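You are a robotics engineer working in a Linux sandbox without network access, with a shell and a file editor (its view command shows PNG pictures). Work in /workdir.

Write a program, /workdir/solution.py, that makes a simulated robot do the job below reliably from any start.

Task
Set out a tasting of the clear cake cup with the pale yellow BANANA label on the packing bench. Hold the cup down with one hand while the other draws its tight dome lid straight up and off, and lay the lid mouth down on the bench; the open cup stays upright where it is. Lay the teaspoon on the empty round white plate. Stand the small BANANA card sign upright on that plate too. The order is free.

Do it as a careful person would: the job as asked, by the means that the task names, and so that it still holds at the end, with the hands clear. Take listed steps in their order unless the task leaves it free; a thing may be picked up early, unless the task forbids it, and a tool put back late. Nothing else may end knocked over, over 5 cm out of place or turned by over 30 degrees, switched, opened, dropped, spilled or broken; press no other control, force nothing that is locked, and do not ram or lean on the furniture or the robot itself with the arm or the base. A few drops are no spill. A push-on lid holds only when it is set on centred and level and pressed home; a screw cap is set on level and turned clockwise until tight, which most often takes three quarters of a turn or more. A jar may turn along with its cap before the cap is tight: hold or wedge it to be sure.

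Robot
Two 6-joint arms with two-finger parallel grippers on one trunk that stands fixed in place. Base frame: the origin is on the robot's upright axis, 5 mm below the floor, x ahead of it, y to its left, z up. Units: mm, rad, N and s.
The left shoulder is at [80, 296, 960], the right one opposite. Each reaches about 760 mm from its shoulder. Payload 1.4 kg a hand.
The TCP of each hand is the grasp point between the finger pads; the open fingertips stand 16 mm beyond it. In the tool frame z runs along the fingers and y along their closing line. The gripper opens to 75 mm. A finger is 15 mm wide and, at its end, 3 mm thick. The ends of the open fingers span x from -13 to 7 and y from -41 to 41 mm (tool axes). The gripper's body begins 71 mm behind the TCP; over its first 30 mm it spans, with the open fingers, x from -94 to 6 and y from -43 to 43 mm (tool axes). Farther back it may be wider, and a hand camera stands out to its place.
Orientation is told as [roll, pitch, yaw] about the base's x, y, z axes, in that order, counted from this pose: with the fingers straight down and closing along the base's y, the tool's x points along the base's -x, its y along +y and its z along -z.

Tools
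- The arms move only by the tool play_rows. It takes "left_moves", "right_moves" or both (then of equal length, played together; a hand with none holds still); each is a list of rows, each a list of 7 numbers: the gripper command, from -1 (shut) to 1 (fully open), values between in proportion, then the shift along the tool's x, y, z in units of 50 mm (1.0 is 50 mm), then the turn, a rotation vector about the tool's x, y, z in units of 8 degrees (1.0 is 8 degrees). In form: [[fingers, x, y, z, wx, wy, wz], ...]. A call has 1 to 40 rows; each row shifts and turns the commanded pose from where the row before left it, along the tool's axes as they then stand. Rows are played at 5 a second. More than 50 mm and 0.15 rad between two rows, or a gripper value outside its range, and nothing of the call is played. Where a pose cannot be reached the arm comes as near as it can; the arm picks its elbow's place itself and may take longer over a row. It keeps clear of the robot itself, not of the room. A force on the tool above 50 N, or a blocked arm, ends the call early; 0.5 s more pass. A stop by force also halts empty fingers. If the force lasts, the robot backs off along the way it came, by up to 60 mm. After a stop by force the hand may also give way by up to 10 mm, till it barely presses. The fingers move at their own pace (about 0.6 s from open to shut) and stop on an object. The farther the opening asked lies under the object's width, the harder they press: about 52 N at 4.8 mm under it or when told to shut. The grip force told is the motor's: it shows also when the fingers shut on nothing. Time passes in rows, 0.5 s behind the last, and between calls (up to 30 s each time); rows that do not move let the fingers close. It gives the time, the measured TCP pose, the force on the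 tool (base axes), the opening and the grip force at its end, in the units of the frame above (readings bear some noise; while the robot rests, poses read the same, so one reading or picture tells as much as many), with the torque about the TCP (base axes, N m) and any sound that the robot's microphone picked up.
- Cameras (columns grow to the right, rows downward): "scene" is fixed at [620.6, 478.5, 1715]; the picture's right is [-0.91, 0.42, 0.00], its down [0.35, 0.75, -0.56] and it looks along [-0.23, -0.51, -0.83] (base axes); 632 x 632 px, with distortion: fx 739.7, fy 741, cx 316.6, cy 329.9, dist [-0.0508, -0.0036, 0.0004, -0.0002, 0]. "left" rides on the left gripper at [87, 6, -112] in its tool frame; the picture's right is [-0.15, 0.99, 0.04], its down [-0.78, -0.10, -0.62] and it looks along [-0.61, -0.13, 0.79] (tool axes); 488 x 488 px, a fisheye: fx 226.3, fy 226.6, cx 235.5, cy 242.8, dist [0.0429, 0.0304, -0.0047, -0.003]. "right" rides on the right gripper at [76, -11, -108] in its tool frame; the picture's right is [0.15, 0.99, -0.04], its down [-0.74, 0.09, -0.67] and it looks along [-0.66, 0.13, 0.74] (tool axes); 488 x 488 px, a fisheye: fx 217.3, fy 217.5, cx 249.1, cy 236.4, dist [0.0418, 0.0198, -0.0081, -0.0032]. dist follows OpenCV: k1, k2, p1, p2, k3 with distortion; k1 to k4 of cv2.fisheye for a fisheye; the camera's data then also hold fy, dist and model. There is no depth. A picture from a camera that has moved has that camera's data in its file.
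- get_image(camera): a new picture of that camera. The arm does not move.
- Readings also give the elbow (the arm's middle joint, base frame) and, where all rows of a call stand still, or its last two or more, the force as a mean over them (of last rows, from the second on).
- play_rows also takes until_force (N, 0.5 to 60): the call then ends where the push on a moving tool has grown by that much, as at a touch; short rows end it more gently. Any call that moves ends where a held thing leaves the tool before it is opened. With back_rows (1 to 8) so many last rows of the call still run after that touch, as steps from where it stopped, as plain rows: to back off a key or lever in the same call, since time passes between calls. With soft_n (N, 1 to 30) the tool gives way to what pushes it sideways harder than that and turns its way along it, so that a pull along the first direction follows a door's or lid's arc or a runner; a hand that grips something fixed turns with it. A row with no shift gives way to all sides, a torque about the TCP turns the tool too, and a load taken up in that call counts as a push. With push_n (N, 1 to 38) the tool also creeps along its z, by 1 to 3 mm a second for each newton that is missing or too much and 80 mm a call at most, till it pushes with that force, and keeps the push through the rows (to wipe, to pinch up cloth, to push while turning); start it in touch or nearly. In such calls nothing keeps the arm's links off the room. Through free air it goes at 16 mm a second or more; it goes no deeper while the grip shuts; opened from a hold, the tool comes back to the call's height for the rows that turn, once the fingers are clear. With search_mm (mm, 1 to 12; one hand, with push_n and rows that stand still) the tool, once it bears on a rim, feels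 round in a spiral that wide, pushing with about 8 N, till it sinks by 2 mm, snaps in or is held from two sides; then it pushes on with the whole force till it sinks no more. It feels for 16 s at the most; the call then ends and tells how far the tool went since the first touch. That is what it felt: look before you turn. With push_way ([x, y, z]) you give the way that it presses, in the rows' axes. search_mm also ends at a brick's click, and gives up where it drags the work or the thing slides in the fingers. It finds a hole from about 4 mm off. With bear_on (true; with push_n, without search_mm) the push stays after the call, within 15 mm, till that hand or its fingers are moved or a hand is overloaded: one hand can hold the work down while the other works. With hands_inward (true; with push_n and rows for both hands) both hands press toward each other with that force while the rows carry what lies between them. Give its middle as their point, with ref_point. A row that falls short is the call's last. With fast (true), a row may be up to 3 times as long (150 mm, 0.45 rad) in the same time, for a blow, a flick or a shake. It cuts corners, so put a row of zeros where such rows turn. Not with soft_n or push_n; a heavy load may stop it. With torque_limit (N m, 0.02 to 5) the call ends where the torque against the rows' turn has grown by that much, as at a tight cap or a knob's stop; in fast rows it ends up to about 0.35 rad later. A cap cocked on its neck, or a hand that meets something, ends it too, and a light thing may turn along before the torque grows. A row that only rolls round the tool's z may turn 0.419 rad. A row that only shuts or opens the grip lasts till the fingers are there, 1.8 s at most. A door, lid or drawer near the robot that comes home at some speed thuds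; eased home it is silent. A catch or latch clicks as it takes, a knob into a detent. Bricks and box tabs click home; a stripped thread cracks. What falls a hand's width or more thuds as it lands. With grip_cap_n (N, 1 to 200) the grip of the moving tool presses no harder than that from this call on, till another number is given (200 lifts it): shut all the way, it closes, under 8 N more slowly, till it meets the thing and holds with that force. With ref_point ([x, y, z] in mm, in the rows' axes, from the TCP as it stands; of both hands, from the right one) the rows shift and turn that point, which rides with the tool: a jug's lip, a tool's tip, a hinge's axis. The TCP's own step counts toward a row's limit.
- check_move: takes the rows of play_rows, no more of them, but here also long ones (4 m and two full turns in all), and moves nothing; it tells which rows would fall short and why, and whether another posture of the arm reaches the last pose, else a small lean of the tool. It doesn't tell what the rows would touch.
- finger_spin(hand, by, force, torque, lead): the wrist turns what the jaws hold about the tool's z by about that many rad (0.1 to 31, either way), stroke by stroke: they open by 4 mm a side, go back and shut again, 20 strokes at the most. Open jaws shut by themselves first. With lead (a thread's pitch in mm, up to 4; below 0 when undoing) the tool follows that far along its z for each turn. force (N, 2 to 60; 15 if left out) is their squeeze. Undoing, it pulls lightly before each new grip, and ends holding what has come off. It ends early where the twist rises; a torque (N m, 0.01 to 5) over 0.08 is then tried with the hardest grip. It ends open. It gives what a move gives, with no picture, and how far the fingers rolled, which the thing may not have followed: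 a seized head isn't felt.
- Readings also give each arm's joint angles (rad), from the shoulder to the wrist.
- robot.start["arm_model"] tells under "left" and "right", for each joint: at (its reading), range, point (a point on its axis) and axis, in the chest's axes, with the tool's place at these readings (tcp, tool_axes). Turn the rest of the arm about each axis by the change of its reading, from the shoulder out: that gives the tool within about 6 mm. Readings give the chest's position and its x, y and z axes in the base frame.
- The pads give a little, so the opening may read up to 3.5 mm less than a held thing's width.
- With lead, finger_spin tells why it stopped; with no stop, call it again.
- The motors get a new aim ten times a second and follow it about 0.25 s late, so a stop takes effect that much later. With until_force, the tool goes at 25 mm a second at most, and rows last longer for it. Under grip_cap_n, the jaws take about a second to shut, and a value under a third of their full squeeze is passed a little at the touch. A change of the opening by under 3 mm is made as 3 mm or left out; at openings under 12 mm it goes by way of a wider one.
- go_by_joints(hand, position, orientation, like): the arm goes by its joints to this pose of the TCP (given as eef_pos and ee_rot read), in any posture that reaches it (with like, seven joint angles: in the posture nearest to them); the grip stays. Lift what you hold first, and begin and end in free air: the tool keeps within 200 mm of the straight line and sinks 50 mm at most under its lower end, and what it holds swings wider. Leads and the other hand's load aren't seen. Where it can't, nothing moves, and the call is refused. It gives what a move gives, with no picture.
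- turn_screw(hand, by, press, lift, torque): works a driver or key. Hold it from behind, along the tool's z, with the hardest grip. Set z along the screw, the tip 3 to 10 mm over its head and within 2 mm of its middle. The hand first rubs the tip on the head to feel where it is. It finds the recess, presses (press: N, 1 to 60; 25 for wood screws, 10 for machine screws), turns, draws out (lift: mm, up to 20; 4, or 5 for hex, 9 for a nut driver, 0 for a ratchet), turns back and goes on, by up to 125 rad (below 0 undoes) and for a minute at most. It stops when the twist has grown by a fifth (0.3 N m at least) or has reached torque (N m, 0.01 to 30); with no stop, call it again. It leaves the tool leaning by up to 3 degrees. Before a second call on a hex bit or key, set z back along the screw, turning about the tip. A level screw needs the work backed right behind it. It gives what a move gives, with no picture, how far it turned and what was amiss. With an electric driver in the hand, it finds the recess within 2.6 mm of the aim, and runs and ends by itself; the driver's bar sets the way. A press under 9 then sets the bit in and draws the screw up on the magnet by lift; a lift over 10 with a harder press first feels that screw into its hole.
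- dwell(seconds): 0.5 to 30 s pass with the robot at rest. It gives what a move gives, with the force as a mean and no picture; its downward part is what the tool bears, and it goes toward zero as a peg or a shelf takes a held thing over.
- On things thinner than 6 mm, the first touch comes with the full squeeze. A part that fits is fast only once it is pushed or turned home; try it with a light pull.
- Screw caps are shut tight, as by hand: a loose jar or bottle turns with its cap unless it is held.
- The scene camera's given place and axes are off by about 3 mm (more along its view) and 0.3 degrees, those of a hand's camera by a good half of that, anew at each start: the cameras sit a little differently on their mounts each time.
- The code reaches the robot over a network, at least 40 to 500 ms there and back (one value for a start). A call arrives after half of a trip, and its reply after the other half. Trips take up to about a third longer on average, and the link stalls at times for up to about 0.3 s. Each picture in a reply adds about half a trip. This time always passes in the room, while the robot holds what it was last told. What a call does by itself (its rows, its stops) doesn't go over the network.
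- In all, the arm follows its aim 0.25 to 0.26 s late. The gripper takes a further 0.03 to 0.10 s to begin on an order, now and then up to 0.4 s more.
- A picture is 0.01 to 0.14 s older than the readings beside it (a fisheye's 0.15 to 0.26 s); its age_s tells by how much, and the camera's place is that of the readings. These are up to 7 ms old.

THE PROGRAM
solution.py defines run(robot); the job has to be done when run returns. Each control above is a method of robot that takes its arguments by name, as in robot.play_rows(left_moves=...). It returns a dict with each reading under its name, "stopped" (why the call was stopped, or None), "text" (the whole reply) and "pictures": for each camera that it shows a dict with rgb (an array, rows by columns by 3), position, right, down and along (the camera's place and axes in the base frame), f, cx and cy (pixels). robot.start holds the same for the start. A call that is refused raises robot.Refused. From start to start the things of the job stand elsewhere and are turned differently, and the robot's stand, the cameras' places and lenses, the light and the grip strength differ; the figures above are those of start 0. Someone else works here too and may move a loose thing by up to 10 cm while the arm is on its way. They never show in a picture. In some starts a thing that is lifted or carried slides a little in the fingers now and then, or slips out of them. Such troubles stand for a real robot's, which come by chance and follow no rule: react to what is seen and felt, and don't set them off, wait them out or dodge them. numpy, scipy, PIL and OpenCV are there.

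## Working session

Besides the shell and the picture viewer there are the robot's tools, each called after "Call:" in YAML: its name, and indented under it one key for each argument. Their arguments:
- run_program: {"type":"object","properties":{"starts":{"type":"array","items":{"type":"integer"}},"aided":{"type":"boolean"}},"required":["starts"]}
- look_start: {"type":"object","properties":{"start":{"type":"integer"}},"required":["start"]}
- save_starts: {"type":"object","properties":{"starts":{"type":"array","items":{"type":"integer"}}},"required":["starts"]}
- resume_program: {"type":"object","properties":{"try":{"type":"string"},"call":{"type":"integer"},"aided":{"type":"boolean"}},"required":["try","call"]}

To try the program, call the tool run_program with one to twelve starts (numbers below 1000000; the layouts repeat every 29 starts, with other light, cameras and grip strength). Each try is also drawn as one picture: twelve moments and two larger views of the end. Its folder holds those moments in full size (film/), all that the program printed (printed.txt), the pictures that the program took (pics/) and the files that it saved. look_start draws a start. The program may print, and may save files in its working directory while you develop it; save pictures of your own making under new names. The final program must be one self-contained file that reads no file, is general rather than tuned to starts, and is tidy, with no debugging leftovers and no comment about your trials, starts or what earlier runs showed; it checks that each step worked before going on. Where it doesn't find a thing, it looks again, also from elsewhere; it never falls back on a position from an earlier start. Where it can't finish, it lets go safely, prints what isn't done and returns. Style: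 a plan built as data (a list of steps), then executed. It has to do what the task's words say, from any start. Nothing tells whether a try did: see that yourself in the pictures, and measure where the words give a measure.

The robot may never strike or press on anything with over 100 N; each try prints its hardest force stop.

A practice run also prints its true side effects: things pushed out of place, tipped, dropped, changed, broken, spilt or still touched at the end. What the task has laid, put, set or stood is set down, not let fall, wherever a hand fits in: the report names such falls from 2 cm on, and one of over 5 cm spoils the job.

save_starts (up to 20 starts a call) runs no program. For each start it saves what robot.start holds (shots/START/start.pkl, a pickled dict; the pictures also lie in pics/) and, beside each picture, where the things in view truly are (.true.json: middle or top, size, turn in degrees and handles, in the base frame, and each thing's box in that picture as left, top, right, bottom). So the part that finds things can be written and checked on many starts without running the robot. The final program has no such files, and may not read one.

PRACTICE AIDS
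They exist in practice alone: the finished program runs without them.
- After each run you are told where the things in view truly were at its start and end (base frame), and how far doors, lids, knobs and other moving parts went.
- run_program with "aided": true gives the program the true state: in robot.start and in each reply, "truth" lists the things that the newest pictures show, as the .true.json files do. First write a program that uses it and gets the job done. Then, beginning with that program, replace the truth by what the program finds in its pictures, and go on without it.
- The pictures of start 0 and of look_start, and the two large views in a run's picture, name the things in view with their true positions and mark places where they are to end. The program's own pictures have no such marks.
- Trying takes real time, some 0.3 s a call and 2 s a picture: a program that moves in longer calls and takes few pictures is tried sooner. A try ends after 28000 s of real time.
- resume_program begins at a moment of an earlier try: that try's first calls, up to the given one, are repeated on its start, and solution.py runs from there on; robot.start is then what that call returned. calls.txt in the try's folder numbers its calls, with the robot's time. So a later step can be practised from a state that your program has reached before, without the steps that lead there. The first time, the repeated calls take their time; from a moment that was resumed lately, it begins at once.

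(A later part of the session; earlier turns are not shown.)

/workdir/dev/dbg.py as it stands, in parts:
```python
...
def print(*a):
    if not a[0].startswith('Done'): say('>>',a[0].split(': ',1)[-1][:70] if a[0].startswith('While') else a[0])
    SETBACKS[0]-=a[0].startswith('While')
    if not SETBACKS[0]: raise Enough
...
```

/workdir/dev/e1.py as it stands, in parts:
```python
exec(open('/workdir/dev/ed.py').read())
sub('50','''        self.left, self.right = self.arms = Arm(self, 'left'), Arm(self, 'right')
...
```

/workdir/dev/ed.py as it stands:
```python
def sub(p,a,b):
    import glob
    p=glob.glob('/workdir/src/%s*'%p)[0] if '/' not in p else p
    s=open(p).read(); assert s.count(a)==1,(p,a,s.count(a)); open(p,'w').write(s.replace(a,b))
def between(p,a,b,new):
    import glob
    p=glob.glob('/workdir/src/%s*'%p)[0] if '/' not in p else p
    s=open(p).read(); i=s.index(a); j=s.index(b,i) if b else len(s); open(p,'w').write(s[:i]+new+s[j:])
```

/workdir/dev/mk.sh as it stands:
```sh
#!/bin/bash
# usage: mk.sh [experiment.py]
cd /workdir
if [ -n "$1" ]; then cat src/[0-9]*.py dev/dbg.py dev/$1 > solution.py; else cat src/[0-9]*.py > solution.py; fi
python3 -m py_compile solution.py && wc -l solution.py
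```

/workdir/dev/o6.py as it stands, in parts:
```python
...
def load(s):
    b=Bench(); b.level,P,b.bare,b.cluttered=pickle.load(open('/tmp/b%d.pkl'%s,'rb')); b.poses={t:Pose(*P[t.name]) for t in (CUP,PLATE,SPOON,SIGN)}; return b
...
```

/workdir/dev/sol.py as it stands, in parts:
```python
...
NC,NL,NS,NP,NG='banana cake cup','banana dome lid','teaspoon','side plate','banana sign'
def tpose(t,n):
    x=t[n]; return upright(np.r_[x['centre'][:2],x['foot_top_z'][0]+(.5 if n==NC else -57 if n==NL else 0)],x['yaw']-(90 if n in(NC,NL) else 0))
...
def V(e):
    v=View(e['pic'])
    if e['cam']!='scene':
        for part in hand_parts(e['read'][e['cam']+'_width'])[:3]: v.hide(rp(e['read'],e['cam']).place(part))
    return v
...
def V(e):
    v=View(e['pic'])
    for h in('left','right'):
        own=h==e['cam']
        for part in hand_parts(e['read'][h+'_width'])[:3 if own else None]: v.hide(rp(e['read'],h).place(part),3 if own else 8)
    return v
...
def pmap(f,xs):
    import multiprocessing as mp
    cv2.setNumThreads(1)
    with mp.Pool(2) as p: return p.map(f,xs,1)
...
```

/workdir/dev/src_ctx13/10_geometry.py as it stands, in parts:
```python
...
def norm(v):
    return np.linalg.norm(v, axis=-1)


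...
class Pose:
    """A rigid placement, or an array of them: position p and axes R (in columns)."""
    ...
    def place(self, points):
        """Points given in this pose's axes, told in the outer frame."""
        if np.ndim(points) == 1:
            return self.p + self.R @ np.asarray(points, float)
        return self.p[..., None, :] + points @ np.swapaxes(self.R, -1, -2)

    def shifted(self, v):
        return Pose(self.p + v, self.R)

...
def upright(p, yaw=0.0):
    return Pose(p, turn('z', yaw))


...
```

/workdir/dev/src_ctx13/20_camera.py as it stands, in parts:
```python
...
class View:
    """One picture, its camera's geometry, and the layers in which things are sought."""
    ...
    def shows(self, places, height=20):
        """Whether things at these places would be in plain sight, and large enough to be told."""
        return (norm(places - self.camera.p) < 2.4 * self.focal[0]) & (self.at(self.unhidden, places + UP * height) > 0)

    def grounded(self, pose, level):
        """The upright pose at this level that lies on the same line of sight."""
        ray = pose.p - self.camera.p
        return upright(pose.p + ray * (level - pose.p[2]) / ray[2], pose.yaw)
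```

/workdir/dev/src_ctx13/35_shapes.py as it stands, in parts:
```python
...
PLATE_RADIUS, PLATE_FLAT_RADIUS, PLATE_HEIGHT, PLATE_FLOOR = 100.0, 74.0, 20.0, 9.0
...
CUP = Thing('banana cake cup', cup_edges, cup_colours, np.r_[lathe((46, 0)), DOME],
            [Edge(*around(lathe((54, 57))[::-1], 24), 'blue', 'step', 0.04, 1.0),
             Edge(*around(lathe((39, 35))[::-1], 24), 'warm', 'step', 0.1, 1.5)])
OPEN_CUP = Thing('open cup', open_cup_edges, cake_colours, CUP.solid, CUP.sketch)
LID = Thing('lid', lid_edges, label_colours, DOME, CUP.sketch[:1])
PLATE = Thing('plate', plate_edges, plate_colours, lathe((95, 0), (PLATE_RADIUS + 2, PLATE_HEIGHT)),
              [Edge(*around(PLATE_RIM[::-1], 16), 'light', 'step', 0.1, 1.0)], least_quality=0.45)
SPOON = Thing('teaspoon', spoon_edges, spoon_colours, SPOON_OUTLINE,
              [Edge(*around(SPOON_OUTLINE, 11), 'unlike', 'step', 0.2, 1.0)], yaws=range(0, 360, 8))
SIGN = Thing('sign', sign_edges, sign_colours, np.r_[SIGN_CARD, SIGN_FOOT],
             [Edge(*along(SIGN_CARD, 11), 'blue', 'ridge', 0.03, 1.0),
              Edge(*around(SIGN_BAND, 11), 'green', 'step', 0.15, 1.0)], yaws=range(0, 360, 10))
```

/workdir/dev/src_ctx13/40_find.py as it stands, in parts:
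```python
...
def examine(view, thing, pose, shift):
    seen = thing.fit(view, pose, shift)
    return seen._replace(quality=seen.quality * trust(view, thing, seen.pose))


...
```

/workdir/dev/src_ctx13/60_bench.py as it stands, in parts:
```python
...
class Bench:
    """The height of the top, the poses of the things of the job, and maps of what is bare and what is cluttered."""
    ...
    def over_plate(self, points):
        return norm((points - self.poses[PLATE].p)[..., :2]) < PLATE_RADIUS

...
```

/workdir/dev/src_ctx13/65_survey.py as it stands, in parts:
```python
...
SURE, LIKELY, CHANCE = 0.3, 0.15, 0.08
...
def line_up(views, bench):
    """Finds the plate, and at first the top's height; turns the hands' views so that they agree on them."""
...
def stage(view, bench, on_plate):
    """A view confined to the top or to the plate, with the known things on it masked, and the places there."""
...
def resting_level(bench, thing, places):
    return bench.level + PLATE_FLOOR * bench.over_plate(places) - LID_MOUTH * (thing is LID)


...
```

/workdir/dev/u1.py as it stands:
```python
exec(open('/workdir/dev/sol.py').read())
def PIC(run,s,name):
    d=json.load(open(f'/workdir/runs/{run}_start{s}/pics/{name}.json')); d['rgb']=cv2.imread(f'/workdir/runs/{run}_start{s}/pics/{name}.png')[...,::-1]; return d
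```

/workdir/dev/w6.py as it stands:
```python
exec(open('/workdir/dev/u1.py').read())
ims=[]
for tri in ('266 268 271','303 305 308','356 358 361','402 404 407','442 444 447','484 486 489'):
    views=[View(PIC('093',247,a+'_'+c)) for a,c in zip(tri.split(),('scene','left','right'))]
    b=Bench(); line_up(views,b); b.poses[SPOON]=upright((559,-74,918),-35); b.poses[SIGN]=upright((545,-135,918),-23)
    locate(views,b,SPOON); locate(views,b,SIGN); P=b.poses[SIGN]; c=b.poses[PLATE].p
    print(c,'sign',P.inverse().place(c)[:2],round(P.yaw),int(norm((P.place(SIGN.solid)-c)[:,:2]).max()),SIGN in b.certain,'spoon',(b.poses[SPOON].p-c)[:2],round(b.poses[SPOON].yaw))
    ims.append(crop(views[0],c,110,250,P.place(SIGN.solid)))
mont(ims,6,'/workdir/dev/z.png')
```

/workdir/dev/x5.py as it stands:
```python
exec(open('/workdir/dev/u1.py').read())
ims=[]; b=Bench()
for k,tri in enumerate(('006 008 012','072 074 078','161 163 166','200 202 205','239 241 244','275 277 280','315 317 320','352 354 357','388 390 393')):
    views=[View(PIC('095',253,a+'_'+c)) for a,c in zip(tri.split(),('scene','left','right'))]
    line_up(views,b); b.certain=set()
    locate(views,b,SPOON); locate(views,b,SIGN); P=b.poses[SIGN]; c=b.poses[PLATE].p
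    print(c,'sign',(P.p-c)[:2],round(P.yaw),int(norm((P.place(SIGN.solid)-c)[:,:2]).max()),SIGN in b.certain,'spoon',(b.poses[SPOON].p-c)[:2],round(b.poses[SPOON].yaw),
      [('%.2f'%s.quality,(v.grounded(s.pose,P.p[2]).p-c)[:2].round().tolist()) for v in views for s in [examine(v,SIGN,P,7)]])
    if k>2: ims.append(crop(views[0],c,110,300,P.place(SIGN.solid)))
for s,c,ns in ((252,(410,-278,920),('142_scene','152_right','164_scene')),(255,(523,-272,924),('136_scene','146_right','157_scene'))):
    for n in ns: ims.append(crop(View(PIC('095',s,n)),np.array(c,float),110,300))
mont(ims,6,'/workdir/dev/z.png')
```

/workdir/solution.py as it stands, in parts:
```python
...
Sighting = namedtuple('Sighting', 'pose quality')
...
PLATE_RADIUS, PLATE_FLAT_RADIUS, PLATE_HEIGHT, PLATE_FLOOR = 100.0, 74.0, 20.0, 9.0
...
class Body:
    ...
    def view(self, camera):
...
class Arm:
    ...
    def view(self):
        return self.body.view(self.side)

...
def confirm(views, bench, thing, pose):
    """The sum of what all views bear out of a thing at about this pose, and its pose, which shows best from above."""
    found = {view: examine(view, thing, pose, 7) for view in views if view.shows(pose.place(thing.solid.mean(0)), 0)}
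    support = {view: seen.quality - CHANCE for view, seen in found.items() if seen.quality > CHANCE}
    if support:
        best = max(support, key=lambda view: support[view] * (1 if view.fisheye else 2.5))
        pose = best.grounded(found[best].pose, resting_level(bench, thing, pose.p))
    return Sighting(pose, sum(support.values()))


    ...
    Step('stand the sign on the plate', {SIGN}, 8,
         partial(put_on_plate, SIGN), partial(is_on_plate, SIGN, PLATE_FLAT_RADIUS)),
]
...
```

View /workdir/dev/z.png

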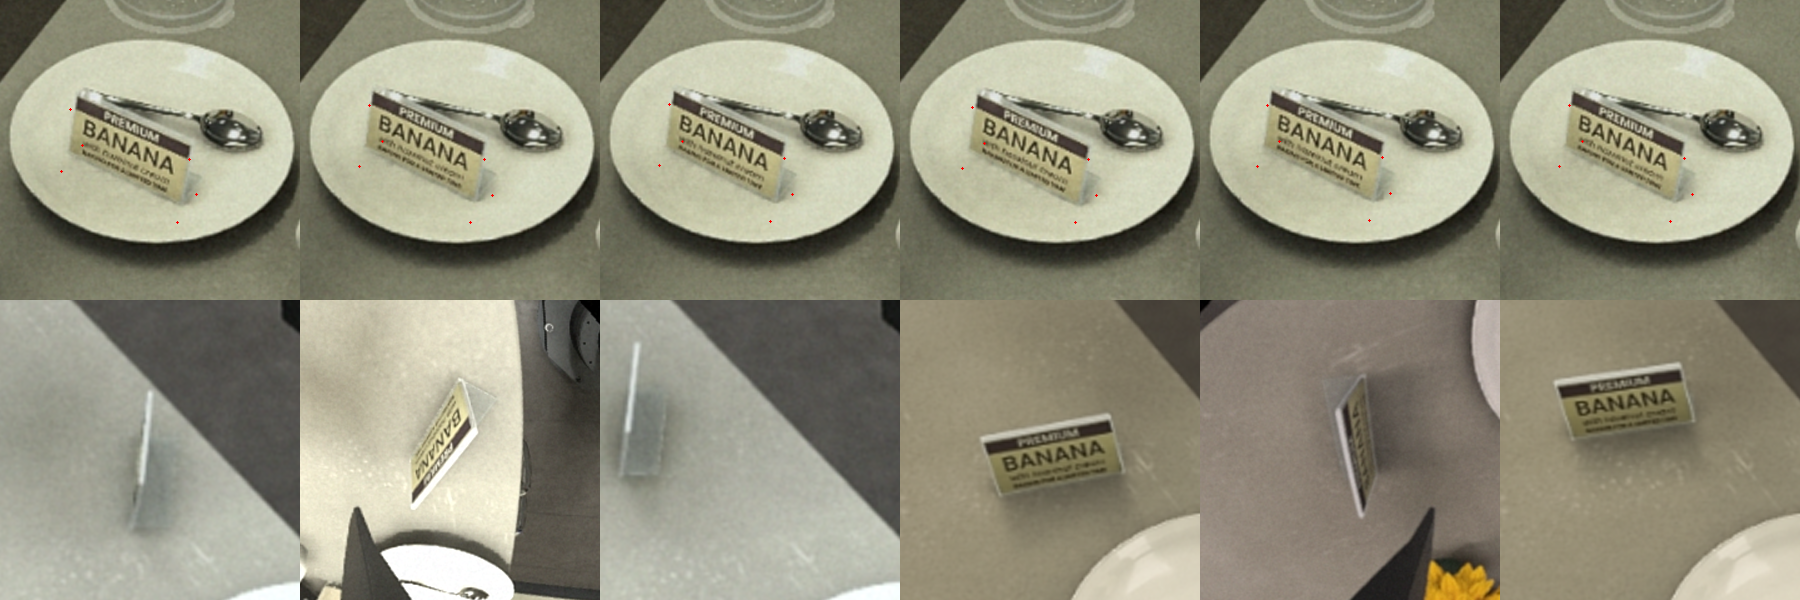

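```bash
cd /workdir && cat > dev/x6.py <<'EOF'
exec(open('/workdir/dev/u1.py').read())
import os
def evaluate(name,views,b,P,t,seed):
    rs=np.random.RandomState(seed); th=SIGN; level=resting_level(b,th,t.p); out=[]
    b.poses={k:v for k,v in P.items() if k is not th}; A=[stage(v,b,True)[0] for v in views]
    b.poses.pop(SPOON,None); B=[stage(v,b,True)[0] for v in views]
    for rep in range(2):
        g=upright(np.r_[t.p[:2],level],t.yaw+rs.randn()*2.5)@Pose((rs.randn()*8,rs.randn()*3,0)); FF=[]
        for S in (A,B):
            F=[]
            for v in S:
                if v.shows(g.place(th.solid.mean(0)),0):
                    s=examine(v,th,g,7); p=v.grounded(s.pose,level)
                    ext=lambda p:norm((p.place(th.solid)-b.poses[PLATE].p)[:,:2]).max()
                    F.append((v.fisheye,max(s.quality-CHANCE,0),p.p[:2]-t.p[:2],ext(p),ext(t)))
            FF.append(F)
        out.append((name,FF))
    return out
TR95={250:((538,-36,-25),(530,-65),(521,-80,152)),251:((558,-126,1),(562,-91),(569,-77,-170)),252:((473,-14,173),(468,-44),(459,-60,178)),253:((508,-142,3),(506,-169),(498,-191,-9)),254:((476,-208,-175),(470,-172),(458,-156,4)),255:((497,-44,176),(492,-77),(496,-88,180)),256:((561,-104,-18),(556,-137),(550,-155,167)),257:((581,-73,168),(578,-101),(574,-123,2)),258:((545,-59,157),(530,-89),(526,-100,166)),259:((510,-212,-176),(504,-177),(500,-164,3))}
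def job(d):
    if isinstance(d,int):
        last=lambda c:os.path.basename(sorted(glob.glob(f'/workdir/runs/095_start{d}/pics/*_{c}.png'))[-1])[:-4]
        views=[View(PIC('095',d,last(c))) for c in ('scene','left','right')]; b=Bench(); line_up(views,b); c=b.poses[PLATE].p
        sp,pl,sg=TR95[d]; rel=lambda x:upright(c+(x[0]-pl[0],x[1]-pl[1],PLATE_FLOOR),x[2])
        return evaluate(f'095_{d}',views,b,{PLATE:b.poses[PLATE],SPOON:rel(sp)},rel(sg),d)
    try: L=pickle.load(open(d+'log.pkl','rb'))
    except Exception: return []
    idx=[i for i,e in enumerate(L) if 'bench' in e and 'truth' in e and e['truth']]
    for i in idx[-1:]:
        try:
            views=[V(e) for e in L[i-2:i+1]]
            if [e['cam'] for e in L[i-2:i+1]]!=['scene','left','right']: continue
            b=Bench()
            P={th:Pose(*L[i]['bench'][th.name]) for th in (CUP,OPEN_CUP,LID,PLATE,SPOON,SIGN) if th.name in L[i]['bench']}
            b.poses=dict(P); b.level=P[PLATE].p[2]; line_up(views,b); P[PLATE]=b.poses[PLATE]
            tr=L[i]['truth']; t=tpose(tr,NG).shifted(P[PLATE].p-tpose(tr,NP).p)
        except Exception as e: continue
        if b.over_plate(t.p) and SPOON in P: return evaluate(d.split('/')[-2],views,b,P,t,i)
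    return []
ds=[d for d in sorted(glob.glob('/workdir/runs/*/')) if int(d.split('/')[-2][:3])>=45]+list(TR95)
R=sum(pmap(job,ds),[]); pickle.dump(R,open('/workdir/dev/x6.pkl','wb')); print(len(R))
EOF
cat > dev/x7.py <<'EOF'
import pickle,numpy as np
np.set_printoptions(precision=2,suppress=True,linewidth=200)
R=pickle.load(open('/workdir/dev/x6.pkl','rb'))
def scene(k): return lambda F:max(F,key=lambda f:f[1]*(1 if f[0] else k))
def medoid(k): return lambda F:min(F,key=lambda f:sum(g[1]*(1 if g[0] else k)*np.linalg.norm(f[2]-g[2]) for g in F)+99*(f[1]==0))
for m in (0,1):
    S=[r[1][m] for r in R if r[1][m]]
    print('masked' if m==0 else 'unmasked',len(S),'support',np.percentile([sum(f[1] for f in F) for F in S],[0,5,16,50]))
    for n,f in dict(best=scene(1),scene15=scene(1.5),scene25=scene(2.5),med=medoid(1),med15=medoid(1.5),med2=medoid(2)).items():
        c=[f(F) for F in S]; e=np.array([np.linalg.norm(x[2]) for x in c]); print('  ',n,np.percentile(e,[50,84,95,100]).round(1),(e>15).sum(),'false off',sum(x[3]>74 and x[4]<70 for x in c),'false on',sum(x[3]<74 and x[4]>78 for x in c))
EOF
time python3 dev/x6.py; python3 dev/x7.py
```

```text
142
masked 142 support [0.05 0.27 0.37 0.57]
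   best [ 5.6  9.  33.3 49.8] 14 false off 4 false on 0
   scene15 [ 3.4  8.7 26.7 49.8] 12 false off 8 false on 0
   scene25 [ 3.7  7.8 19.9 49.8] 9 false off 7 false on 0
   med [ 4.3  8.3 19.1 49.8] 8 false off 4 false on 0
   med15 [ 3.3  8.  13.  49.8] 7 false off 5 false on 0
   med2 [ 3.4  7.4 13.  49.8] 7 false off 5 false on 0
unmasked 142 support [0.   0.07 0.2  0.31]
   best [ 6.9 21.1 36.2 42.1] 29 false off 7 false on 0
   scene15 [ 6.4 21.7 30.7 37.4] 30 false off 7 false on 0
   scene25 [ 5.1 15.2 26.9 37. ] 23 false off 8 false on 0
   med [ 6.5 19.6 34.1 40.4] 27 false off 6 false on 0
   med15 [ 6.2 17.9 27.2 37. ] 24 false off 7 false on 0
   med2 [ 5.3 15.2 27.2 37. ] 23 false off 7 false on 0
real	2m33.639s
user	5m0.461s
sys	0m3.167s
```

```bash
cd /workdir && cat >> dev/x7.py <<'EOF'
for r in R:
    F=r[1][0]; a,b=scene(2.5)(F),medoid(1.75)(F)
    if max(a[3],b[3],a[4])>70: print(r[0],'true %d scene25 %d med %d'%(a[4],a[3],b[3]),[('%.2f'%f[1],int(f[3])) for f in F])
EOF
python3 dev/x7.py | tail -n +15
```

```text
045_start104 true 63 scene25 70 med 70 [('0.37', 70), ('0.00', 103)]
045_start104 true 63 scene25 70 med 70 [('0.39', 70), ('0.22', 63)]
046_start108 true 71 scene25 75 med 73 [('0.25', 75), ('0.46', 73), ('0.41', 63)]
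046_start108 true 71 scene25 74 med 73 [('0.25', 74), ('0.47', 73), ('0.42', 63)]
046_start113 true 76 scene25 78 med 78 [('0.07', 75), ('0.00', 71), ('0.27', 78)]
046_start113 true 76 scene25 77 med 77 [('0.09', 75), ('0.00', 69), ('0.24', 77)]
046_start115 true 69 scene25 86 med 66 [('0.20', 86), ('0.28', 72), ('0.27', 66)]
051_start118 true 68 scene25 77 med 77 [('0.29', 77), ('0.00', 64), ('0.30', 66)]
051_start132 true 71 scene25 71 med 71 [('0.27', 71), ('0.30', 68)]
051_start132 true 71 scene25 71 med 71 [('0.27', 71), ('0.30', 68)]
051_start7 true 69 scene25 74 med 74 [('0.06', 74), ('0.12', 74)]
051_start7 true 69 scene25 74 med 74 [('0.05', 74), ('0.12', 74)]
052_start106 true 69 scene25 73 med 73 [('0.24', 73), ('0.00', 117), ('0.28', 65)]
052_start7 true 66 scene25 70 med 70 [('0.04', 70), ('0.03', 72)]
052_start7 true 66 scene25 70 med 70 [('0.04', 70), ('0.03', 72)]
053_start128 true 54 scene25 79 med 79 [('0.19', 79), ('0.24', 60), ('0.02', 57)]
053_start136 true 71 scene25 71 med 71 [('0.22', 71), ('0.19', 65), ('0.00', 89)]
053_start136 true 71 scene25 72 med 72 [('0.23', 72), ('0.17', 65), ('0.00', 85)]
057_start130 true 70 scene25 72 med 72 [('0.24', 72), ('0.04', 73)]
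057_start130 true 70 scene25 69 med 69 [('0.28', 69), ('0.06', 68)]
067_start106 true 54 scene25 89 med 89 [('0.00', 59), ('0.05', 89)]
076_start227 true 60 scene25 78 med 64 [('0.22', 78), ('0.30', 62), ('0.33', 64)]
095_254 true 64 scene25 70 med 63 [('0.17', 63), ('0.44', 70), ('0.36', 66)]
```

```bash
cd /workdir && python3 - <<'EOF'
exec(open('/workdir/dev/ed.py').read())
sub('65','''and its pose, which shows best from above."""''','''and the pose on which they agree best."""''')
sub('65','''    if support:
        best = max(support, key=lambda view: support[view] * (1 if view.fisheye else 2.5))
        pose = best.grounded(found[best].pose, resting_level(bench, thing, pose.p))
    return Sighting(pose, sum(support.values()))
''','''    poses = {view: view.grounded(found[view].pose, resting_level(bench, thing, pose.p)) for view in support}

    def dissent(choice):
        return sum(support[view] * (1 if view.fisheye else 1.8) * norm(choice.p - poses[view].p) for view in poses)

    return Sighting(min(poses.values(), key=dissent, default=pose), sum(support.values()))
''')
sub('90','SIGN, PLATE_FLAT_RADIUS))','SIGN, PLATE_FLAT_RADIUS + 7))')
EOF
bash dev/mk.sh; awk 'length>120' solution.py; python3 dev/w6.py; python3 dev/x5.py | cut -c1-75
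```

```text
1662 solution.py
[ 547.3 -103.1  905.3] sign [-12.8  33. ] -22 73 True spoon [13.9 27.8] -39
[ 547.9 -102.2  904.9] sign [-9.1 33.9] -21 71 True spoon [14.8 26.7] -39
[ 549.8 -103.1  904.9] sign [-24.7  32.7] -15 83 False spoon [14.9 26.8] -38
[ 549.8 -103.1  904.9] sign [-6.4 32.7] -24 68 True spoon [15.  26.6] -38
[ 549.8 -103.2  905. ] sign [-11.6  33.8] -22 73 True spoon [14.9 26.7] -38
[ 549.9 -103.2  904.9] sign [-9.3 34.6] -23 72 True spoon [15.3 26.3] -38
[ 507.3 -164.2  900.3] sign [  19.3 -187.6] 58 232 True spoon [-51.3 205.7]
[ 507.  -164.2  900.3] sign [  19.5 -187.3] 58 232 True spoon [-0.1 25.5] 4
[ 507.  -164.2  900.3] sign [  19.7 -187.8] 58 232 True spoon [ 0.2 25. ] 3
[ 507.1 -164.2  900.3] sign [  1.8 -46.2] -6 78 True spoon [ 0.4 24.9] 5 [(
[ 507.1 -164.2  900.3] sign [ -1.3 -45.1] -9 77 True spoon [ 5.3 22.6] -1 [
[ 507.1 -164.1  900.3] sign [ -1.  -45.1] -9 77 True spoon [ 5.5 22. ] -1 [
[ 507.1 -164.2  900.3] sign [  1.8 -46. ] -9 79 True spoon [ 5.9 22.3] -1 [
[ 507.2 -164.1  900.3] sign [ -2.4 -45.2] -9 76 True spoon [ 6.1 22.3] -2 [
[ 507.2 -164.1  900.3] sign [ -1.9 -44.3] -9 75 True spoon [ 5.4 22.3] -1 [
```

Call:
run_program:
  starts: [260,261,262,263,264,265,266,267,268,269]

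```text
start 260: the program ran to its end; ended at 268 s after 178 calls; force stops 0; side effects: none; picture: runs/096_start260/film.png
truly, at the start (base frame, mm): banana cake cup middle [577.0, 120.0, 919.0], turned -113.0 degrees; teaspoon middle [559.0, -34.0, 898.0], turned -20.0 degrees; side plate middle [510.0, -245.0, 901.0], turned 11.0 degrees; banana sign middle [449.0, -462.0, 915.0], turned 12.0 degrees; small banana cake middle [577.0, 120.0, 925.0], turned -85.0 degrees; banana dome lid middle [577.0, 120.0, 966.0], turned -113.0 degrees; glass of glaze middle [693.0, -86.0, 933.0], turned 68.0 degrees; right bench cupboard door middle [407.0, -506.0, 501.0], turned to 0.0 degrees (shut 0.0, open 108.0); spare silk sunflower middle [734.0, -442.0, 942.0], turned 84.0 degrees; bud pot middle [731.0, -442.0, 917.0], turned 84.0 degrees
truly, at the end (base frame, mm): banana cake cup middle [580.0, 119.0, 919.0], turned -110.0 degrees; teaspoon middle [510.0, -219.0, 904.0], turned 8.0 degrees; side plate middle [510.0, -245.0, 901.0], turned 11.0 degrees; banana sign middle [505.0, -262.0, 921.0], turned 7.0 degrees; small banana cake middle [580.0, 120.0, 925.0], turned -82.0 degrees; banana dome lid middle [521.0, -44.0, 909.0], turned -158.0 degrees; spare silk sunflower middle [734.0, -442.0, 942.0], turned 84.0 degrees; bud pot middle [731.0, -442.0, 917.0], turned 84.0 degrees; cream jug middle [751.0, -279.0, 941.0], turned -153.0 degrees; glass of glaze middle [693.0, -86.0, 933.0], turned 68.0 degrees
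truly, parts that move: right bench cupboard door turns from 0 (shut) to 108 (open) degrees: 0 at the start, 0 to 0 on the way, 0 at the end; microwave door turns from 0 (shut) to 100 (open) degrees: 0 at the start, 0 to 0 on the way, 0 at the end; microwave power dial turns from 0 (shut) to 180 (open) degrees: 180 at the start, 180 to 180 on the way, 180 at the end; microwave timer dial turns from 0 (shut) to 300 (open) degrees: 0 at the start, 0 to 0 on the way, 0 at the end; left bench cupboard door turns from 0 (shut) to 108 (open) degrees: 0 at the start, 0 to 0 on the way, 0 at the end
Done: lay the teaspoon on the plate.
Done: draw the lid off the banana cake cup.
Done: lay the lid mouth down on the bench.
Done: stand the sign on the plate.

start 261: the program ran to its end; ended at 393 s after 253 calls; force stops 0; side effects: none; picture: runs/096_start261/film.png
truly, at the start (base frame, mm): banana cake cup middle [512.0, 226.0, 933.0], turned -97.0 degrees; teaspoon middle [501.0, 105.0, 912.0], turned 168.0 degrees; side plate middle [521.0, -50.0, 915.0], turned 94.0 degrees; banana sign middle [604.0, -238.0, 929.0], turned 22.0 degrees; small banana cake middle [512.0, 226.0, 939.0], turned -69.0 degrees; banana dome lid middle [512.0, 226.0, 979.0], turned -97.0 degrees; left bench cupboard door middle [390.0, 166.0, 515.0], turned to 0.0 degrees (shut 0.0, open 108.0); right bench cupboard door middle [436.0, -398.0, 515.0], turned to 0.0 degrees (shut 0.0, open 108.0); spare silk sunflower middle [746.0, -275.0, 955.0], turned 95.0 degrees; bud pot middle [743.0, -276.0, 931.0], turned 95.0 degrees
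truly, at the end (base frame, mm): banana cake cup middle [518.0, 209.0, 933.0], turned -94.0 degrees; teaspoon middle [520.0, -15.0, 919.0], turned -176.0 degrees; side plate middle [521.0, -48.0, 915.0], turned 93.0 degrees; banana sign middle [525.0, -63.0, 935.0], turned 10.0 degrees; banana dome lid middle [493.0, 259.0, 956.0], turned -97.0 degrees; small banana cake middle [518.0, 210.0, 939.0], turned -66.0 degrees; spare silk sunflower middle [746.0, -275.0, 955.0], turned 95.0 degrees; microwave door middle [778.0, 320.0, 1046.0], turned to 0.0 degrees (shut 0.0, open 100.0); bud pot middle [743.0, -276.0, 931.0], turned 95.0 degrees; cream jug middle [738.0, -128.0, 955.0], turned -137.0 degrees
truly, parts that move: left bench cupboard door turns from 0 (shut) to 108 (open) degrees: 0 at the start, 0 to 0 on the way, 0 at the end; right bench cupboard door turns from 0 (shut) to 108 (open) degrees: 0 at the start, 0 to 0 on the way, 0 at the end; microwave door turns from 0 (shut) to 100 (open) degrees: 0 at the start, 0 to 0 on the way, 0 at the end; microwave power dial turns from 0 (shut) to 180 (open) degrees: 180 at the start, 180 to 180 on the way, 180 at the end; microwave timer dial turns from 0 (shut) to 300 (open) degrees: 0 at the start, 0 to 0 on the way, 0 at the end; microwave turntable turns from 0 (shut) to 90 (open) degrees: 0 at the start, 0 to 0 on the way, 0 at the end; stand mixer beater turns from 0 (shut) to 180 (open) degrees: 0 at the start, 0 to 0 on the way, 0 at the end
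While trying to draw the lid off the banana cake cup: the lid has slipped out of the fingers.
While trying to lay the lid mouth down on the bench: the lid is not where it was.
While trying to lay the lid mouth down on the bench: the fingers find no hold on the lid.
Done: lay the teaspoon on the plate.
Done: draw the lid off the banana cake cup.
NOT done: lay the lid mouth down on the bench.
Done: stand the sign on the plate.

start 262: the program ran to its end; ended at 261 s after 172 calls; force stops 0; side effects: none; picture: runs/096_start262/film.png
truly, at the start (base frame, mm): banana cake cup middle [551.0, 293.0, 933.0], turned -76.0 degrees; teaspoon middle [458.0, 120.0, 912.0], turned 176.0 degrees; side plate middle [537.0, -34.0, 915.0], turned 12.0 degrees; banana sign middle [515.0, -254.0, 929.0], turned -121.0 degrees; small banana cake middle [551.0, 293.0, 939.0], turned -48.0 degrees; banana dome lid middle [551.0, 293.0, 979.0], turned -76.0 degrees; left bench cupboard door middle [419.0, 227.0, 515.0], turned to 0.0 degrees (shut 0.0, open 108.0); right bench cupboard door middle [472.0, -337.0, 515.0], turned to 0.0 degrees (shut 0.0, open 108.0); glass of glaze middle [696.0, 115.0, 947.0], turned 135.0 degrees
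truly, at the end (base frame, mm): banana cake cup middle [558.0, 299.0, 933.0], turned -77.0 degrees; teaspoon middle [548.0, -1.0, 920.0], turned 168.0 degrees; side plate middle [538.0, -34.0, 915.0], turned 12.0 degrees; banana sign middle [533.0, -43.0, 935.0], turned -179.0 degrees; small banana cake middle [557.0, 298.0, 939.0], turned -49.0 degrees; banana dome lid middle [500.0, 151.0, 923.0], turned -26.0 degrees; glass of glaze middle [696.0, 115.0, 947.0], turned 135.0 degrees; microwave door middle [804.0, 386.0, 1046.0], turned to 0.0 degrees (shut 0.0, open 100.0); spare silk sunflower middle [780.0, -210.0, 955.0], turned 95.0 degrees
truly, parts that move: left bench cupboard door turns from 0 (shut) to 108 (open) degrees: 0 at the start, 0 to 0 on the way, 0 at the end; right bench cupboard door turns from 0 (shut) to 108 (open) degrees: 0 at the start, 0 to 0 on the way, 0 at the end; microwave door turns from 0 (shut) to 100 (open) degrees: 0 at the start, 0 to 0 on the way, 0 at the end; microwave power dial turns from 0 (shut) to 180 (open) degrees: 180 at the start, 180 to 180 on the way, 180 at the end; microwave timer dial turns from 0 (shut) to 300 (open) degrees: 0 at the start, 0 to 0 on the way, 0 at the end; microwave turntable turns from 0 (shut) to 90 (open) degrees: 0 at the start, 0 to 0 on the way, 0 at the end
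Done: lay the teaspoon on the plate.
Done: draw the lid off the banana cake cup.
Done: lay the lid mouth down on the bench.
Done: stand the sign on the plate.

start 263: the program ran to its end; ended at 351 s after 213 calls; force stops 0; side effects: none; picture: runs/096_start263/film.png
truly, at the start (base frame, mm): banana cake cup middle [551.0, 234.0, 919.0], turned -87.0 degrees; teaspoon middle [553.0, 118.0, 898.0], turned 5.0 degrees; side plate middle [495.0, -54.0, 901.0], turned 11.0 degrees; banana sign middle [556.0, -291.0, 916.0], turned 32.0 degrees; small banana cake middle [551.0, 234.0, 925.0], turned -59.0 degrees; banana dome lid middle [551.0, 234.0, 966.0], turned -87.0 degrees; right bench cupboard door middle [405.0, -398.0, 501.0], turned to 0.0 degrees (shut 0.0, open 108.0); spare silk sunflower middle [725.0, -303.0, 942.0], turned 89.0 degrees; bud pot middle [722.0, -303.0, 917.0], turned 90.0 degrees; left bench cupboard door middle [410.0, 169.0, 501.0], turned to 0.0 degrees (shut 0.0, open 108.0); cream jug middle [683.0, -131.0, 941.0], turned 129.0 degrees; glass of glaze middle [661.0, 70.0, 934.0], turned 116.0 degrees
truly, at the end (base frame, mm): banana cake cup middle [551.0, 230.0, 919.0], turned -82.0 degrees; teaspoon middle [520.0, -9.0, 906.0], turned -3.0 degrees; side plate middle [522.0, -43.0, 901.0], turned 9.0 degrees; banana sign middle [542.0, -45.0, 922.0], turned -4.0 degrees; small banana cake middle [551.0, 231.0, 925.0], turned -57.0 degrees; banana dome lid middle [554.0, -417.0, 910.0], turned -149.0 degrees; spare silk sunflower middle [725.0, -303.0, 942.0], turned 89.0 degrees; carrot dome lid middle [721.0, -478.0, 966.0], turned -66.0 degrees; bud pot middle [722.0, -303.0, 917.0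], turned 90.0 degrees; cream jug middle [683.0, -131.0, 941.0], turned 129.0 degrees; small carrot cake middle [721.0, -478.0, 925.0], turned -139.0 degrees; carrot cake cup middle [721.0, -478.0, 919.0], turned -66.0 degrees; glass of glaze middle [661.0, 70.0, 934.0], turned 116.0 degrees; microwave door middle [810.0, 287.0, 1032.0], turned to 0.0 degrees (shut 0.0, open 100.0)
truly, parts that move: right bench cupboard door turns from 0 (shut) to 108 (open) degrees: 0 at the start, 0 to 0 on the way, 0 at the end; left bench cupboard door turns from 0 (shut) to 108 (open) degrees: 0 at the start, 0 to 0 on the way, 0 at the end; microwave door turns from 0 (shut) to 100 (open) degrees: 0 at the start, 0 to 0 on the way, 0 at the end; microwave power dial turns from 0 (shut) to 180 (open) degrees: 180 at the start, 180 to 180 on the way, 180 at the end; microwave timer dial turns from 0 (shut) to 300 (open) degrees: 0 at the start, 0 to 0 on the way, 0 at the end; microwave turntable turns from 0 (shut) to 90 (open) degrees: 0 at the start, 0 to 0 on the way, 0 at the end; stand mixer head turns from 0 (shut) to 50 (open) degrees: -0 at the start, -0 to -0 on the way, -0 at the end; cake turntable turns from 0 (shut) to 360 (open) degrees: 0 at the start, 0 to 0 on the way, 0 at the end
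While trying to stand the sign on the plate: something is in the way of the right hand.
Done: lay the teaspoon on the plate.
Done: draw the lid off the banana cake cup.
Done: lay the lid mouth down on the bench.
Done: stand the sign on the plate.

start 264: the program ran to its end; ended at 305 s after 219 calls; force stops 0; side effects: none; picture: runs/096_start264/film.png
truly, at the start (base frame, mm): banana cake cup middle [537.0, 323.0, 937.0], turned -76.0 degrees; teaspoon middle [521.0, 182.0, 916.0], turned -145.0 degrees; side plate middle [511.0, -54.0, 919.0], turned 92.0 degrees; banana sign middle [503.0, -332.0, 933.0], turned 92.0 degrees; small banana cake middle [537.0, 323.0, 943.0], turned -48.0 degrees; banana dome lid middle [537.0, 323.0, 983.0], turned -76.0 degrees; left bench cupboard door middle [414.0, 216.0, 519.0], turned to 0.0 degrees (shut 0.0, open 108.0); right bench cupboard door middle [455.0, -349.0, 519.0], turned to 0.0 degrees (shut 0.0, open 108.0); glass of glaze middle [670.0, 105.0, 951.0], turned 122.0 degrees
truly, at the end (base frame, mm): banana cake cup middle [543.0, 321.0, 937.0], turned -75.0 degrees; teaspoon middle [521.0, -20.0, 924.0], turned 169.0 degrees; side plate middle [511.0, -54.0, 919.0], turned 92.0 degrees; banana sign middle [506.0, -69.0, 939.0], turned -178.0 degrees; small banana cake middle [543.0, 320.0, 943.0], turned -49.0 degrees; banana dome lid middle [538.0, 172.0, 927.0], turned -27.0 degrees; glass of glaze middle [670.0, 105.0, 951.0], turned 122.0 degrees; spare silk sunflower middle [766.0, -229.0, 960.0], turned 94.0 degrees; microwave door middle [804.0, 366.0, 1050.0], turned to 0.0 degrees (shut 0.0, open 100.0); bud pot middle [763.0, -229.0, 935.0], turned 94.0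 degrees; carrot dome lid middle [789.0, -415.0, 983.0], turned -35.0 degrees
truly, parts that move: left bench cupboard door turns from 0 (shut) to 108 (open) degrees: 0 at the start, 0 to 0 on the way, 0 at the end; right bench cupboard door turns from 0 (shut) to 108 (open) degrees: 0 at the start, 0 to 0 on the way, 0 at the end; microwave door turns from 0 (shut) to 100 (open) degrees: 0 at the start, 0 to 0 on the way, 0 at the end; microwave power dial turns from 0 (shut) to 180 (open) degrees: 180 at the start, 180 to 180 on the way, 180 at the end; microwave timer dial turns from 0 (shut) to 300 (open) degrees: 0 at the start, 0 to 0 on the way, 0 at the end; stand mixer beater turns from 0 (shut) to 180 (open) degrees: 0 at the start, 0 to 0 on the way, 0 at the end; microwave turntable turns from 0 (shut) to 90 (open) degrees: 0 at the start, 0 to 0 on the way, 0 at the end
While trying to lay the teaspoon on the plate: the teaspoon is not where it was.
Done: lay the teaspoon on the plate.
Done: draw the lid off the banana cake cup.
Done: lay the lid mouth down on the bench.
Done: stand the sign on the plate.

start 265: the program ran to its end; ended at 336 s after 201 calls; force stops 0; side effects: none; picture: runs/096_start265/film.png
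truly, at the start (base frame, mm): banana cake cup middle [518.0, 263.0, 938.0], turned -79.0 degrees; teaspoon middle [569.0, 113.0, 917.0], turned -56.0 degrees; side plate middle [543.0, -49.0, 920.0], turned 102.0 degrees; banana sign middle [584.0, -225.0, 934.0], turned 15.0 degrees; small banana cake middle [518.0, 263.0, 944.0], turned -51.0 degrees; banana dome lid middle [518.0, 263.0, 985.0], turned -79.0 degrees; right bench cupboard door middle [431.0, -387.0, 520.0], turned to 0.0 degrees (shut 0.0, open 108.0); left bench cupboard door middle [407.0, 179.0, 520.0], turned to 0.0 degrees (shut 0.0, open 108.0); bud pot middle [743.0, -277.0, 936.0], turned 92.0 degrees; spare silk sunflower middle [745.0, -276.0, 961.0], turned 92.0 degrees
truly, at the end (base frame, mm): banana cake cup middle [519.0, 265.0, 938.0], turned -94.0 degrees; teaspoon middle [559.0, -14.0, 926.0], turned -12.0 degrees; side plate middle [543.0, -49.0, 920.0], turned 102.0 degrees; banana sign middle [537.0, -66.0, 940.0], turned 1.0 degrees; small banana cake middle [518.0, 264.0, 944.0], turned -67.0 degrees; banana dome lid middle [465.0, 121.0, 928.0], turned -128.0 degrees; spare silk sunflower middle [745.0, -276.0, 961.0], turned 92.0 degrees; bud pot middle [743.0, -277.0, 936.0], turned 92.0 degrees; carrot dome lid middle [738.0, -486.0, 985.0], turned -34.0 degrees; microwave door middle [801.0, 317.0, 1051.0], turned to 0.0 degrees (shut 0.0, open 100.0); small carrot cake middle [738.0, -486.0, 944.0], turned -107.0 degrees; carrot cake cup middle [738.0, -486.0, 938.0], turned -34.0 degrees
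truly, parts that move: right bench cupboard door turns from 0 (shut) to 108 (open) degrees: 0 at the start, 0 to 0 on the way, 0 at the end; left bench cupboard door turns from 0 (shut) to 108 (open) degrees: 0 at the start, 0 to 0 on the way, 0 at the end; microwave door turns from 0 (shut) to 100 (open) degrees: 0 at the start, 0 to 0 on the way, 0 at the end; microwave power dial turns from 0 (shut) to 180 (open) degrees: 180 at the start, 180 to 180 on the way, 180 at the end; microwave timer dial turns from 0 (shut) to 300 (open) degrees: 0 at the start, 0 to 0 on the way, 0 at the end
Done: lay the teaspoon on the plate.
Done: draw the lid off the banana cake cup.
Done: lay the lid mouth down on the bench.
Done: stand the sign on the plate.

start 266: the program ran to its end; ended at 361 s after 222 calls; force stops 0; side effects: none; picture: runs/096_start266/film.png
truly, at the start (base frame, mm): banana cake cup middle [563.0, 204.0, 929.0], turned -98.0 degrees; teaspoon middle [539.0, 33.0, 908.0], turned -4.0 degrees; side plate middle [484.0, -140.0, 911.0], turned 91.0 degrees; banana sign middle [544.0, -360.0, 926.0], turned -40.0 degrees; small banana cake middle [563.0, 204.0, 935.0], turned -70.0 degrees; banana dome lid middle [563.0, 204.0, 976.0], turned -98.0 degrees; cream jug middle [687.0, -193.0, 951.0], turned 134.0 degrees; right bench cupboard door middle [415.0, -450.0, 511.0], turned to 0.0 degrees (shut 0.0, open 108.0); bud pot middle [732.0, -357.0, 927.0], turned 89.0 degrees; spare silk sunflower middle [735.0, -357.0, 952.0], turned 89.0 degrees; left bench cupboard door middle [423.0, 117.0, 511.0], turned to 0.0 degrees (shut 0.0, open 108.0); carrot cake cup middle [688.0, -532.0, 929.0], turned -41.0 degrees;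 small carrot cake middle [688.0, -532.0, 935.0], turned -114.0 degrees
truly, at the end (base frame, mm): banana cake cup middle [571.0, 209.0, 929.0], turned -101.0 degrees; teaspoon middle [483.0, -109.0, 916.0], turned -3.0 degrees; side plate middle [484.0, -140.0, 911.0], turned 91.0 degrees; banana sign middle [481.0, -158.0, 932.0], turned -12.0 degrees; small banana cake middle [571.0, 209.0, 935.0], turned -75.0 degrees; spare silk sunflower middle [735.0, -357.0, 952.0], turned 89.0 degrees; cream jug middle [687.0, -193.0, 951.0], turned 134.0 degrees; carrot dome lid middle [688.0, -532.0, 976.0], turned -41.0 degrees; bud pot middle [732.0, -357.0, 927.0], turned 89.0 degrees; small carrot cake middle [688.0, -532.0, 935.0], turned -114.0 degrees; carrot cake cup middle [688.0, -532.0, 929.0], turned -41.0 degrees; banana dome lid middle [626.0, 26.0, 919.0], turned -142.0 degrees
truly, parts that move: right bench cupboard door turns from 0 (shut) to 108 (open) degrees: 0 at the start, 0 to 0 on the way, 0 at the end; left bench cupboard door turns from 0 (shut) to 108 (open) degrees: 0 at the start, 0 to 0 on the way, 0 at the end; microwave door turns from 0 (shut) to 100 (open) degrees: 0 at the start, 0 to 0 on the way, 0 at the end; microwave power dial turns from 0 (shut) to 180 (open) degrees: 180 at the start, 180 to 180 on the way, 180 at the end; microwave timer dial turns from 0 (shut) to 300 (open) degrees: 0 at the start, 0 to 0 on the way, 0 at the end; microwave turntable turns from 0 (shut) to 90 (open) degrees: 0 at the start, 0 to 0 on the way, 0 at the end; stand mixer beater turns from 0 (shut) to 180 (open) degrees: 0 at the start, 0 to 0 on the way, 0 at the end
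While trying to stand the sign on the plate: the sign is not where it was.
Done: lay the teaspoon on the plate.
Done: draw the lid off the banana cake cup.
Done: lay the lid mouth down on the bench.
Done: stand the sign on the plate.

start 267: the program ran to its end; ended at 278 s after 203 calls; force stops 0; side effects: none; picture: runs/096_start267/film.png
truly, at the start (base frame, mm): banana cake cup middle [592.0, 240.0, 934.0], turned -69.0 degrees; teaspoon middle [525.0, 67.0, 913.0], turned -30.0 degrees; side plate middle [549.0, -160.0, 916.0], turned 89.0 degrees; banana sign middle [641.0, -328.0, 931.0], turned 128.0 degrees; small banana cake middle [592.0, 240.0, 940.0], turned -41.0 degrees; banana dome lid middle [592.0, 240.0, 981.0], turned -69.0 degrees; cream jug middle [747.0, -124.0, 956.0], turned 164.0 degrees; right bench cupboard door middle [529.0, -414.0, 516.0], turned to 0.0 degrees (shut 0.0, open 108.0); carrot cake cup middle [785.0, -490.0, 934.0], turned -132.0 degrees; small carrot cake middle [785.0, -490.0, 940.0], turned 155.0 degrees; bud pot middle [831.0, -279.0, 932.0], turned 97.0 degrees; spare silk sunflower middle [834.0, -278.0, 957.0], turned 97.0 degrees; left bench cupboard door middle [461.0, 148.0, 516.0], turned to 0.0 degrees (shut 0.0, open 108.0); carrot dome lid middle [785.0, -490.0, 981.0], turned -132.0 degrees
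truly, at the end (base frame, mm): banana cake cup middle [570.0, 245.0, 934.0], turned -62.0 degrees; teaspoon middle [551.0, -128.0, 921.0], turned -6.0 degrees; side plate middle [549.0, -159.0, 916.0], turned 89.0 degrees; banana sign middle [529.0, -164.0, 937.0], turned 168.0 degrees; small banana cake middle [570.0, 245.0, 940.0], turned -32.0 degrees; banana dome lid middle [593.0, 57.0, 925.0], turned -84.0 degrees
truly, parts that move: right bench cupboard door turns from 0 (shut) to 108 (open) degrees: 0 at the start, 0 to 0 on the way, 0 at the end; left bench cupboard door turns from 0 (shut) to 108 (open) degrees: 0 at the start, 0 to 0 on the way, 0 at the end; microwave power dial turns from 0 (shut) to 180 (open) degrees: 180 at the start, 180 to 180 on the way, 180 at the end; microwave timer dial turns from 0 (shut) to 300 (open) degrees: 0 at the start, 0 to 0 on the way, 0 at the end; microwave door turns from 0 (shut) to 100 (open) degrees: 0 at the start, 0 to 0 on the way, 0 at the end; microwave turntable turns from 0 (shut) to 90 (open) degrees: 0 at the start, 0 to 0 on the way, 0 at the end; stand mixer beater turns from 0 (shut) to 180 (open) degrees: 0 at the start, 0 to 0 on the way, 0 at the end
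Done: lay the teaspoon on the plate.
Done: draw the lid off the banana cake cup.
Done: lay the lid mouth down on the bench.
Done: stand the sign on the plate.

start 268: the program ran to its end; ended at 335 s after 198 calls; force stops 0; side effects: none; picture: runs/096_start268/film.png
truly, at the start (base frame, mm): banana cake cup middle [511.0, 146.0, 938.0], turned -79.0 degrees; teaspoon middle [409.0, 35.0, 917.0], turned 135.0 degrees; side plate middle [460.0, -155.0, 920.0], turned 89.0 degrees; banana sign middle [514.0, -306.0, 935.0], turned -132.0 degrees; banana dome lid middle [511.0, 146.0, 984.0], turned -79.0 degrees; small banana cake middle [511.0, 146.0, 944.0], turned -51.0 degrees; carrot dome lid middle [595.0, -594.0, 984.0], turned -57.0 degrees; small carrot cake middle [595.0, -594.0, 944.0], turned -130.0 degrees; carrot cake cup middle [595.0, -594.0, 938.0], turned -57.0 degrees
truly, at the end (base frame, mm): banana cake cup middle [510.0, 133.0, 938.0], turned -77.0 degrees; teaspoon middle [471.0, -187.0, 925.0], turned -177.0 degrees; side plate middle [467.0, -153.0, 920.0], turned 89.0 degrees; banana sign middle [475.0, -134.0, 941.0], turned -179.0 degrees; banana dome lid middle [408.0, 266.0, 928.0], turned -70.0 degrees; small banana cake middle [510.0, 134.0, 944.0], turned -50.0 degrees; spare silk sunflower middle [682.0, -382.0, 955.0], turned 84.0 degrees; cream jug middle [645.0, -186.0, 960.0], turned -156.0 degrees; bud pot middle [679.0, -376.0, 936.0], turned 89.0 degrees; carrot dome lid middle [595.0, -594.0, 984.0], turned -57.0 degrees; small carrot cake middle [595.0, -594.0, 944.0], turned -130.0 degrees; carrot cake cup middle [595.0, -594.0, 938.0], turned -57.0 degrees; microwave door middle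 [768.0, 214.0, 1051.0], turned to 0.0 degrees (shut 0.0, open 100.0); glass of glaze middle [668.0, -82.0, 952.0], turned 67.0 degrees
truly, parts that move: microwave door turns from 0 (shut) to 100 (open) degrees: 0 at the start, 0 to 0 on the way, 0 at the end; microwave power dial turns from 0 (shut) to 180 (open) degrees: 180 at the start, 180 to 180 on the way, 180 at the end; microwave timer dial turns from 0 (shut) to 300 (open) degrees: 0 at the start, 0 to 0 on the way, 0 at the end; left bench cupboard door turns from 0 (shut) to 108 (open) degrees: 0 at the start, 0 to 0 on the way, 0 at the end; microwave turntable turns from 0 (shut) to 90 (open) degrees: 0 at the start, 0 to 0 on the way, 0 at the end; stand mixer beater turns from 0 (shut) to 180 (open) degrees: 0 at the start, 0 to 0 on the way, 0 at the end
While trying to stand the sign on the plate: the fingers missed the sign.
Done: lay the teaspoon on the plate.
Done: draw the lid off the banana cake cup.
Done: lay the lid mouth down on the bench.
Done: stand the sign on the plate.

start 269: the program ran to its end; ended at 265 s after 180 calls; force stops 0; side effects: none; picture: runs/096_start269/film.png
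truly, at the start (base frame, mm): banana cake cup middle [532.0, 207.0, 936.0], turned -109.0 degrees; teaspoon middle [402.0, 137.0, 915.0], turned 81.0 degrees; side plate middle [433.0, -55.0, 918.0], turned 9.0 degrees; banana sign middle [465.0, -252.0, 933.0], turned 133.0 degrees; small banana cake middle [532.0, 207.0, 942.0], turned -81.0 degrees; banana dome lid middle [532.0, 207.0, 982.0], turned -109.0 degrees; right bench cupboard door middle [390.0, -414.0, 518.0], turned to 0.0 degrees (shut 0.0, open 108.0); bud pot middle [706.0, -319.0, 934.0], turned 90.0 degrees; spare silk sunflower middle [709.0, -318.0, 958.0], turned 90.0 degrees; left bench cupboard door middle [393.0, 152.0, 518.0], turned to 0.0 degrees (shut 0.0, open 108.0); cream jug middle [678.0, -148.0, 958.0], turned 145.0 degrees; carrot cake cup middle [671.0, -523.0, 936.0], turned -39.0 degrees; small carrot cake middle [671.0, -523.0, 942.0], turned -112.0 degrees; carrot dome lid middle [671.0, -523.0, 982.0], turned -39.0 degrees
truly, at the end (base frame, mm): banana cake cup middle [553.0, 197.0, 936.0], turned -108.0 degrees; teaspoon middle [444.0, -26.0, 922.0], turned 163.0 degrees; side plate middle [433.0, -55.0, 918.0], turned 9.0 degrees; banana sign middle [409.0, -64.0, 939.0], turned 169.0 degrees; banana dome lid middle [549.0, -376.0, 926.0], turned -110.0 degrees; small banana cake middle [553.0, 198.0, 942.0], turned -80.0 degrees; spare silk sunflower middle [709.0, -318.0, 958.0], turned 90.0 degrees; carrot dome lid middle [671.0, -523.0, 982.0], turned -39.0 degrees; bud pot middle [706.0, -319.0, 934.0], turned 90.0 degrees; cream jug middle [678.0, -148.0, 958.0], turned 145.0 degrees; small carrot cake middle [671.0, -523.0, 942.0], turned -112.0 degrees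; carrot cake cup middle [671.0, -523.0, 936.0], turned -39.0 degrees; microwave door middle [792.0, 272.0, 1049.0], turned to 0.0 degrees (shut 0.0, open 100.0)
truly, parts that move: right bench cupboard door turns from 0 (shut) to 108 (open) degrees: 0 at the start, 0 to 0 on the way, 0 at the end; left bench cupboard door turns from 0 (shut) to 108 (open) degrees: 0 at the start, 0 to 0 on the way, 0 at the end; microwave door turns from 0 (shut) to 100 (open) degrees: 0 at the start, 0 to 0 on the way, 0 at the end; microwave power dial turns from 0 (shut) to 180 (open) degrees: 180 at the start, 180 to 180 on the way, 180 at the end; microwave timer dial turns from 0 (shut) to 300 (open) degrees: 0 at the start, 0 to 0 on the way, 0 at the end; microwave turntable turns from 0 (shut) to 90 (open) degrees: 0 at the start, 0 to 0 on the way, 0 at the end; stand mixer head turns from 0 (shut) to 50 (open) degrees: -0 at the start, -0 to -0 on the way, -0 at the end
Done: lay the teaspoon on the plate.
Done: draw the lid off the banana cake cup.
Done: lay the lid mouth down on the bench.
Done: stand the sign on the plate.
```

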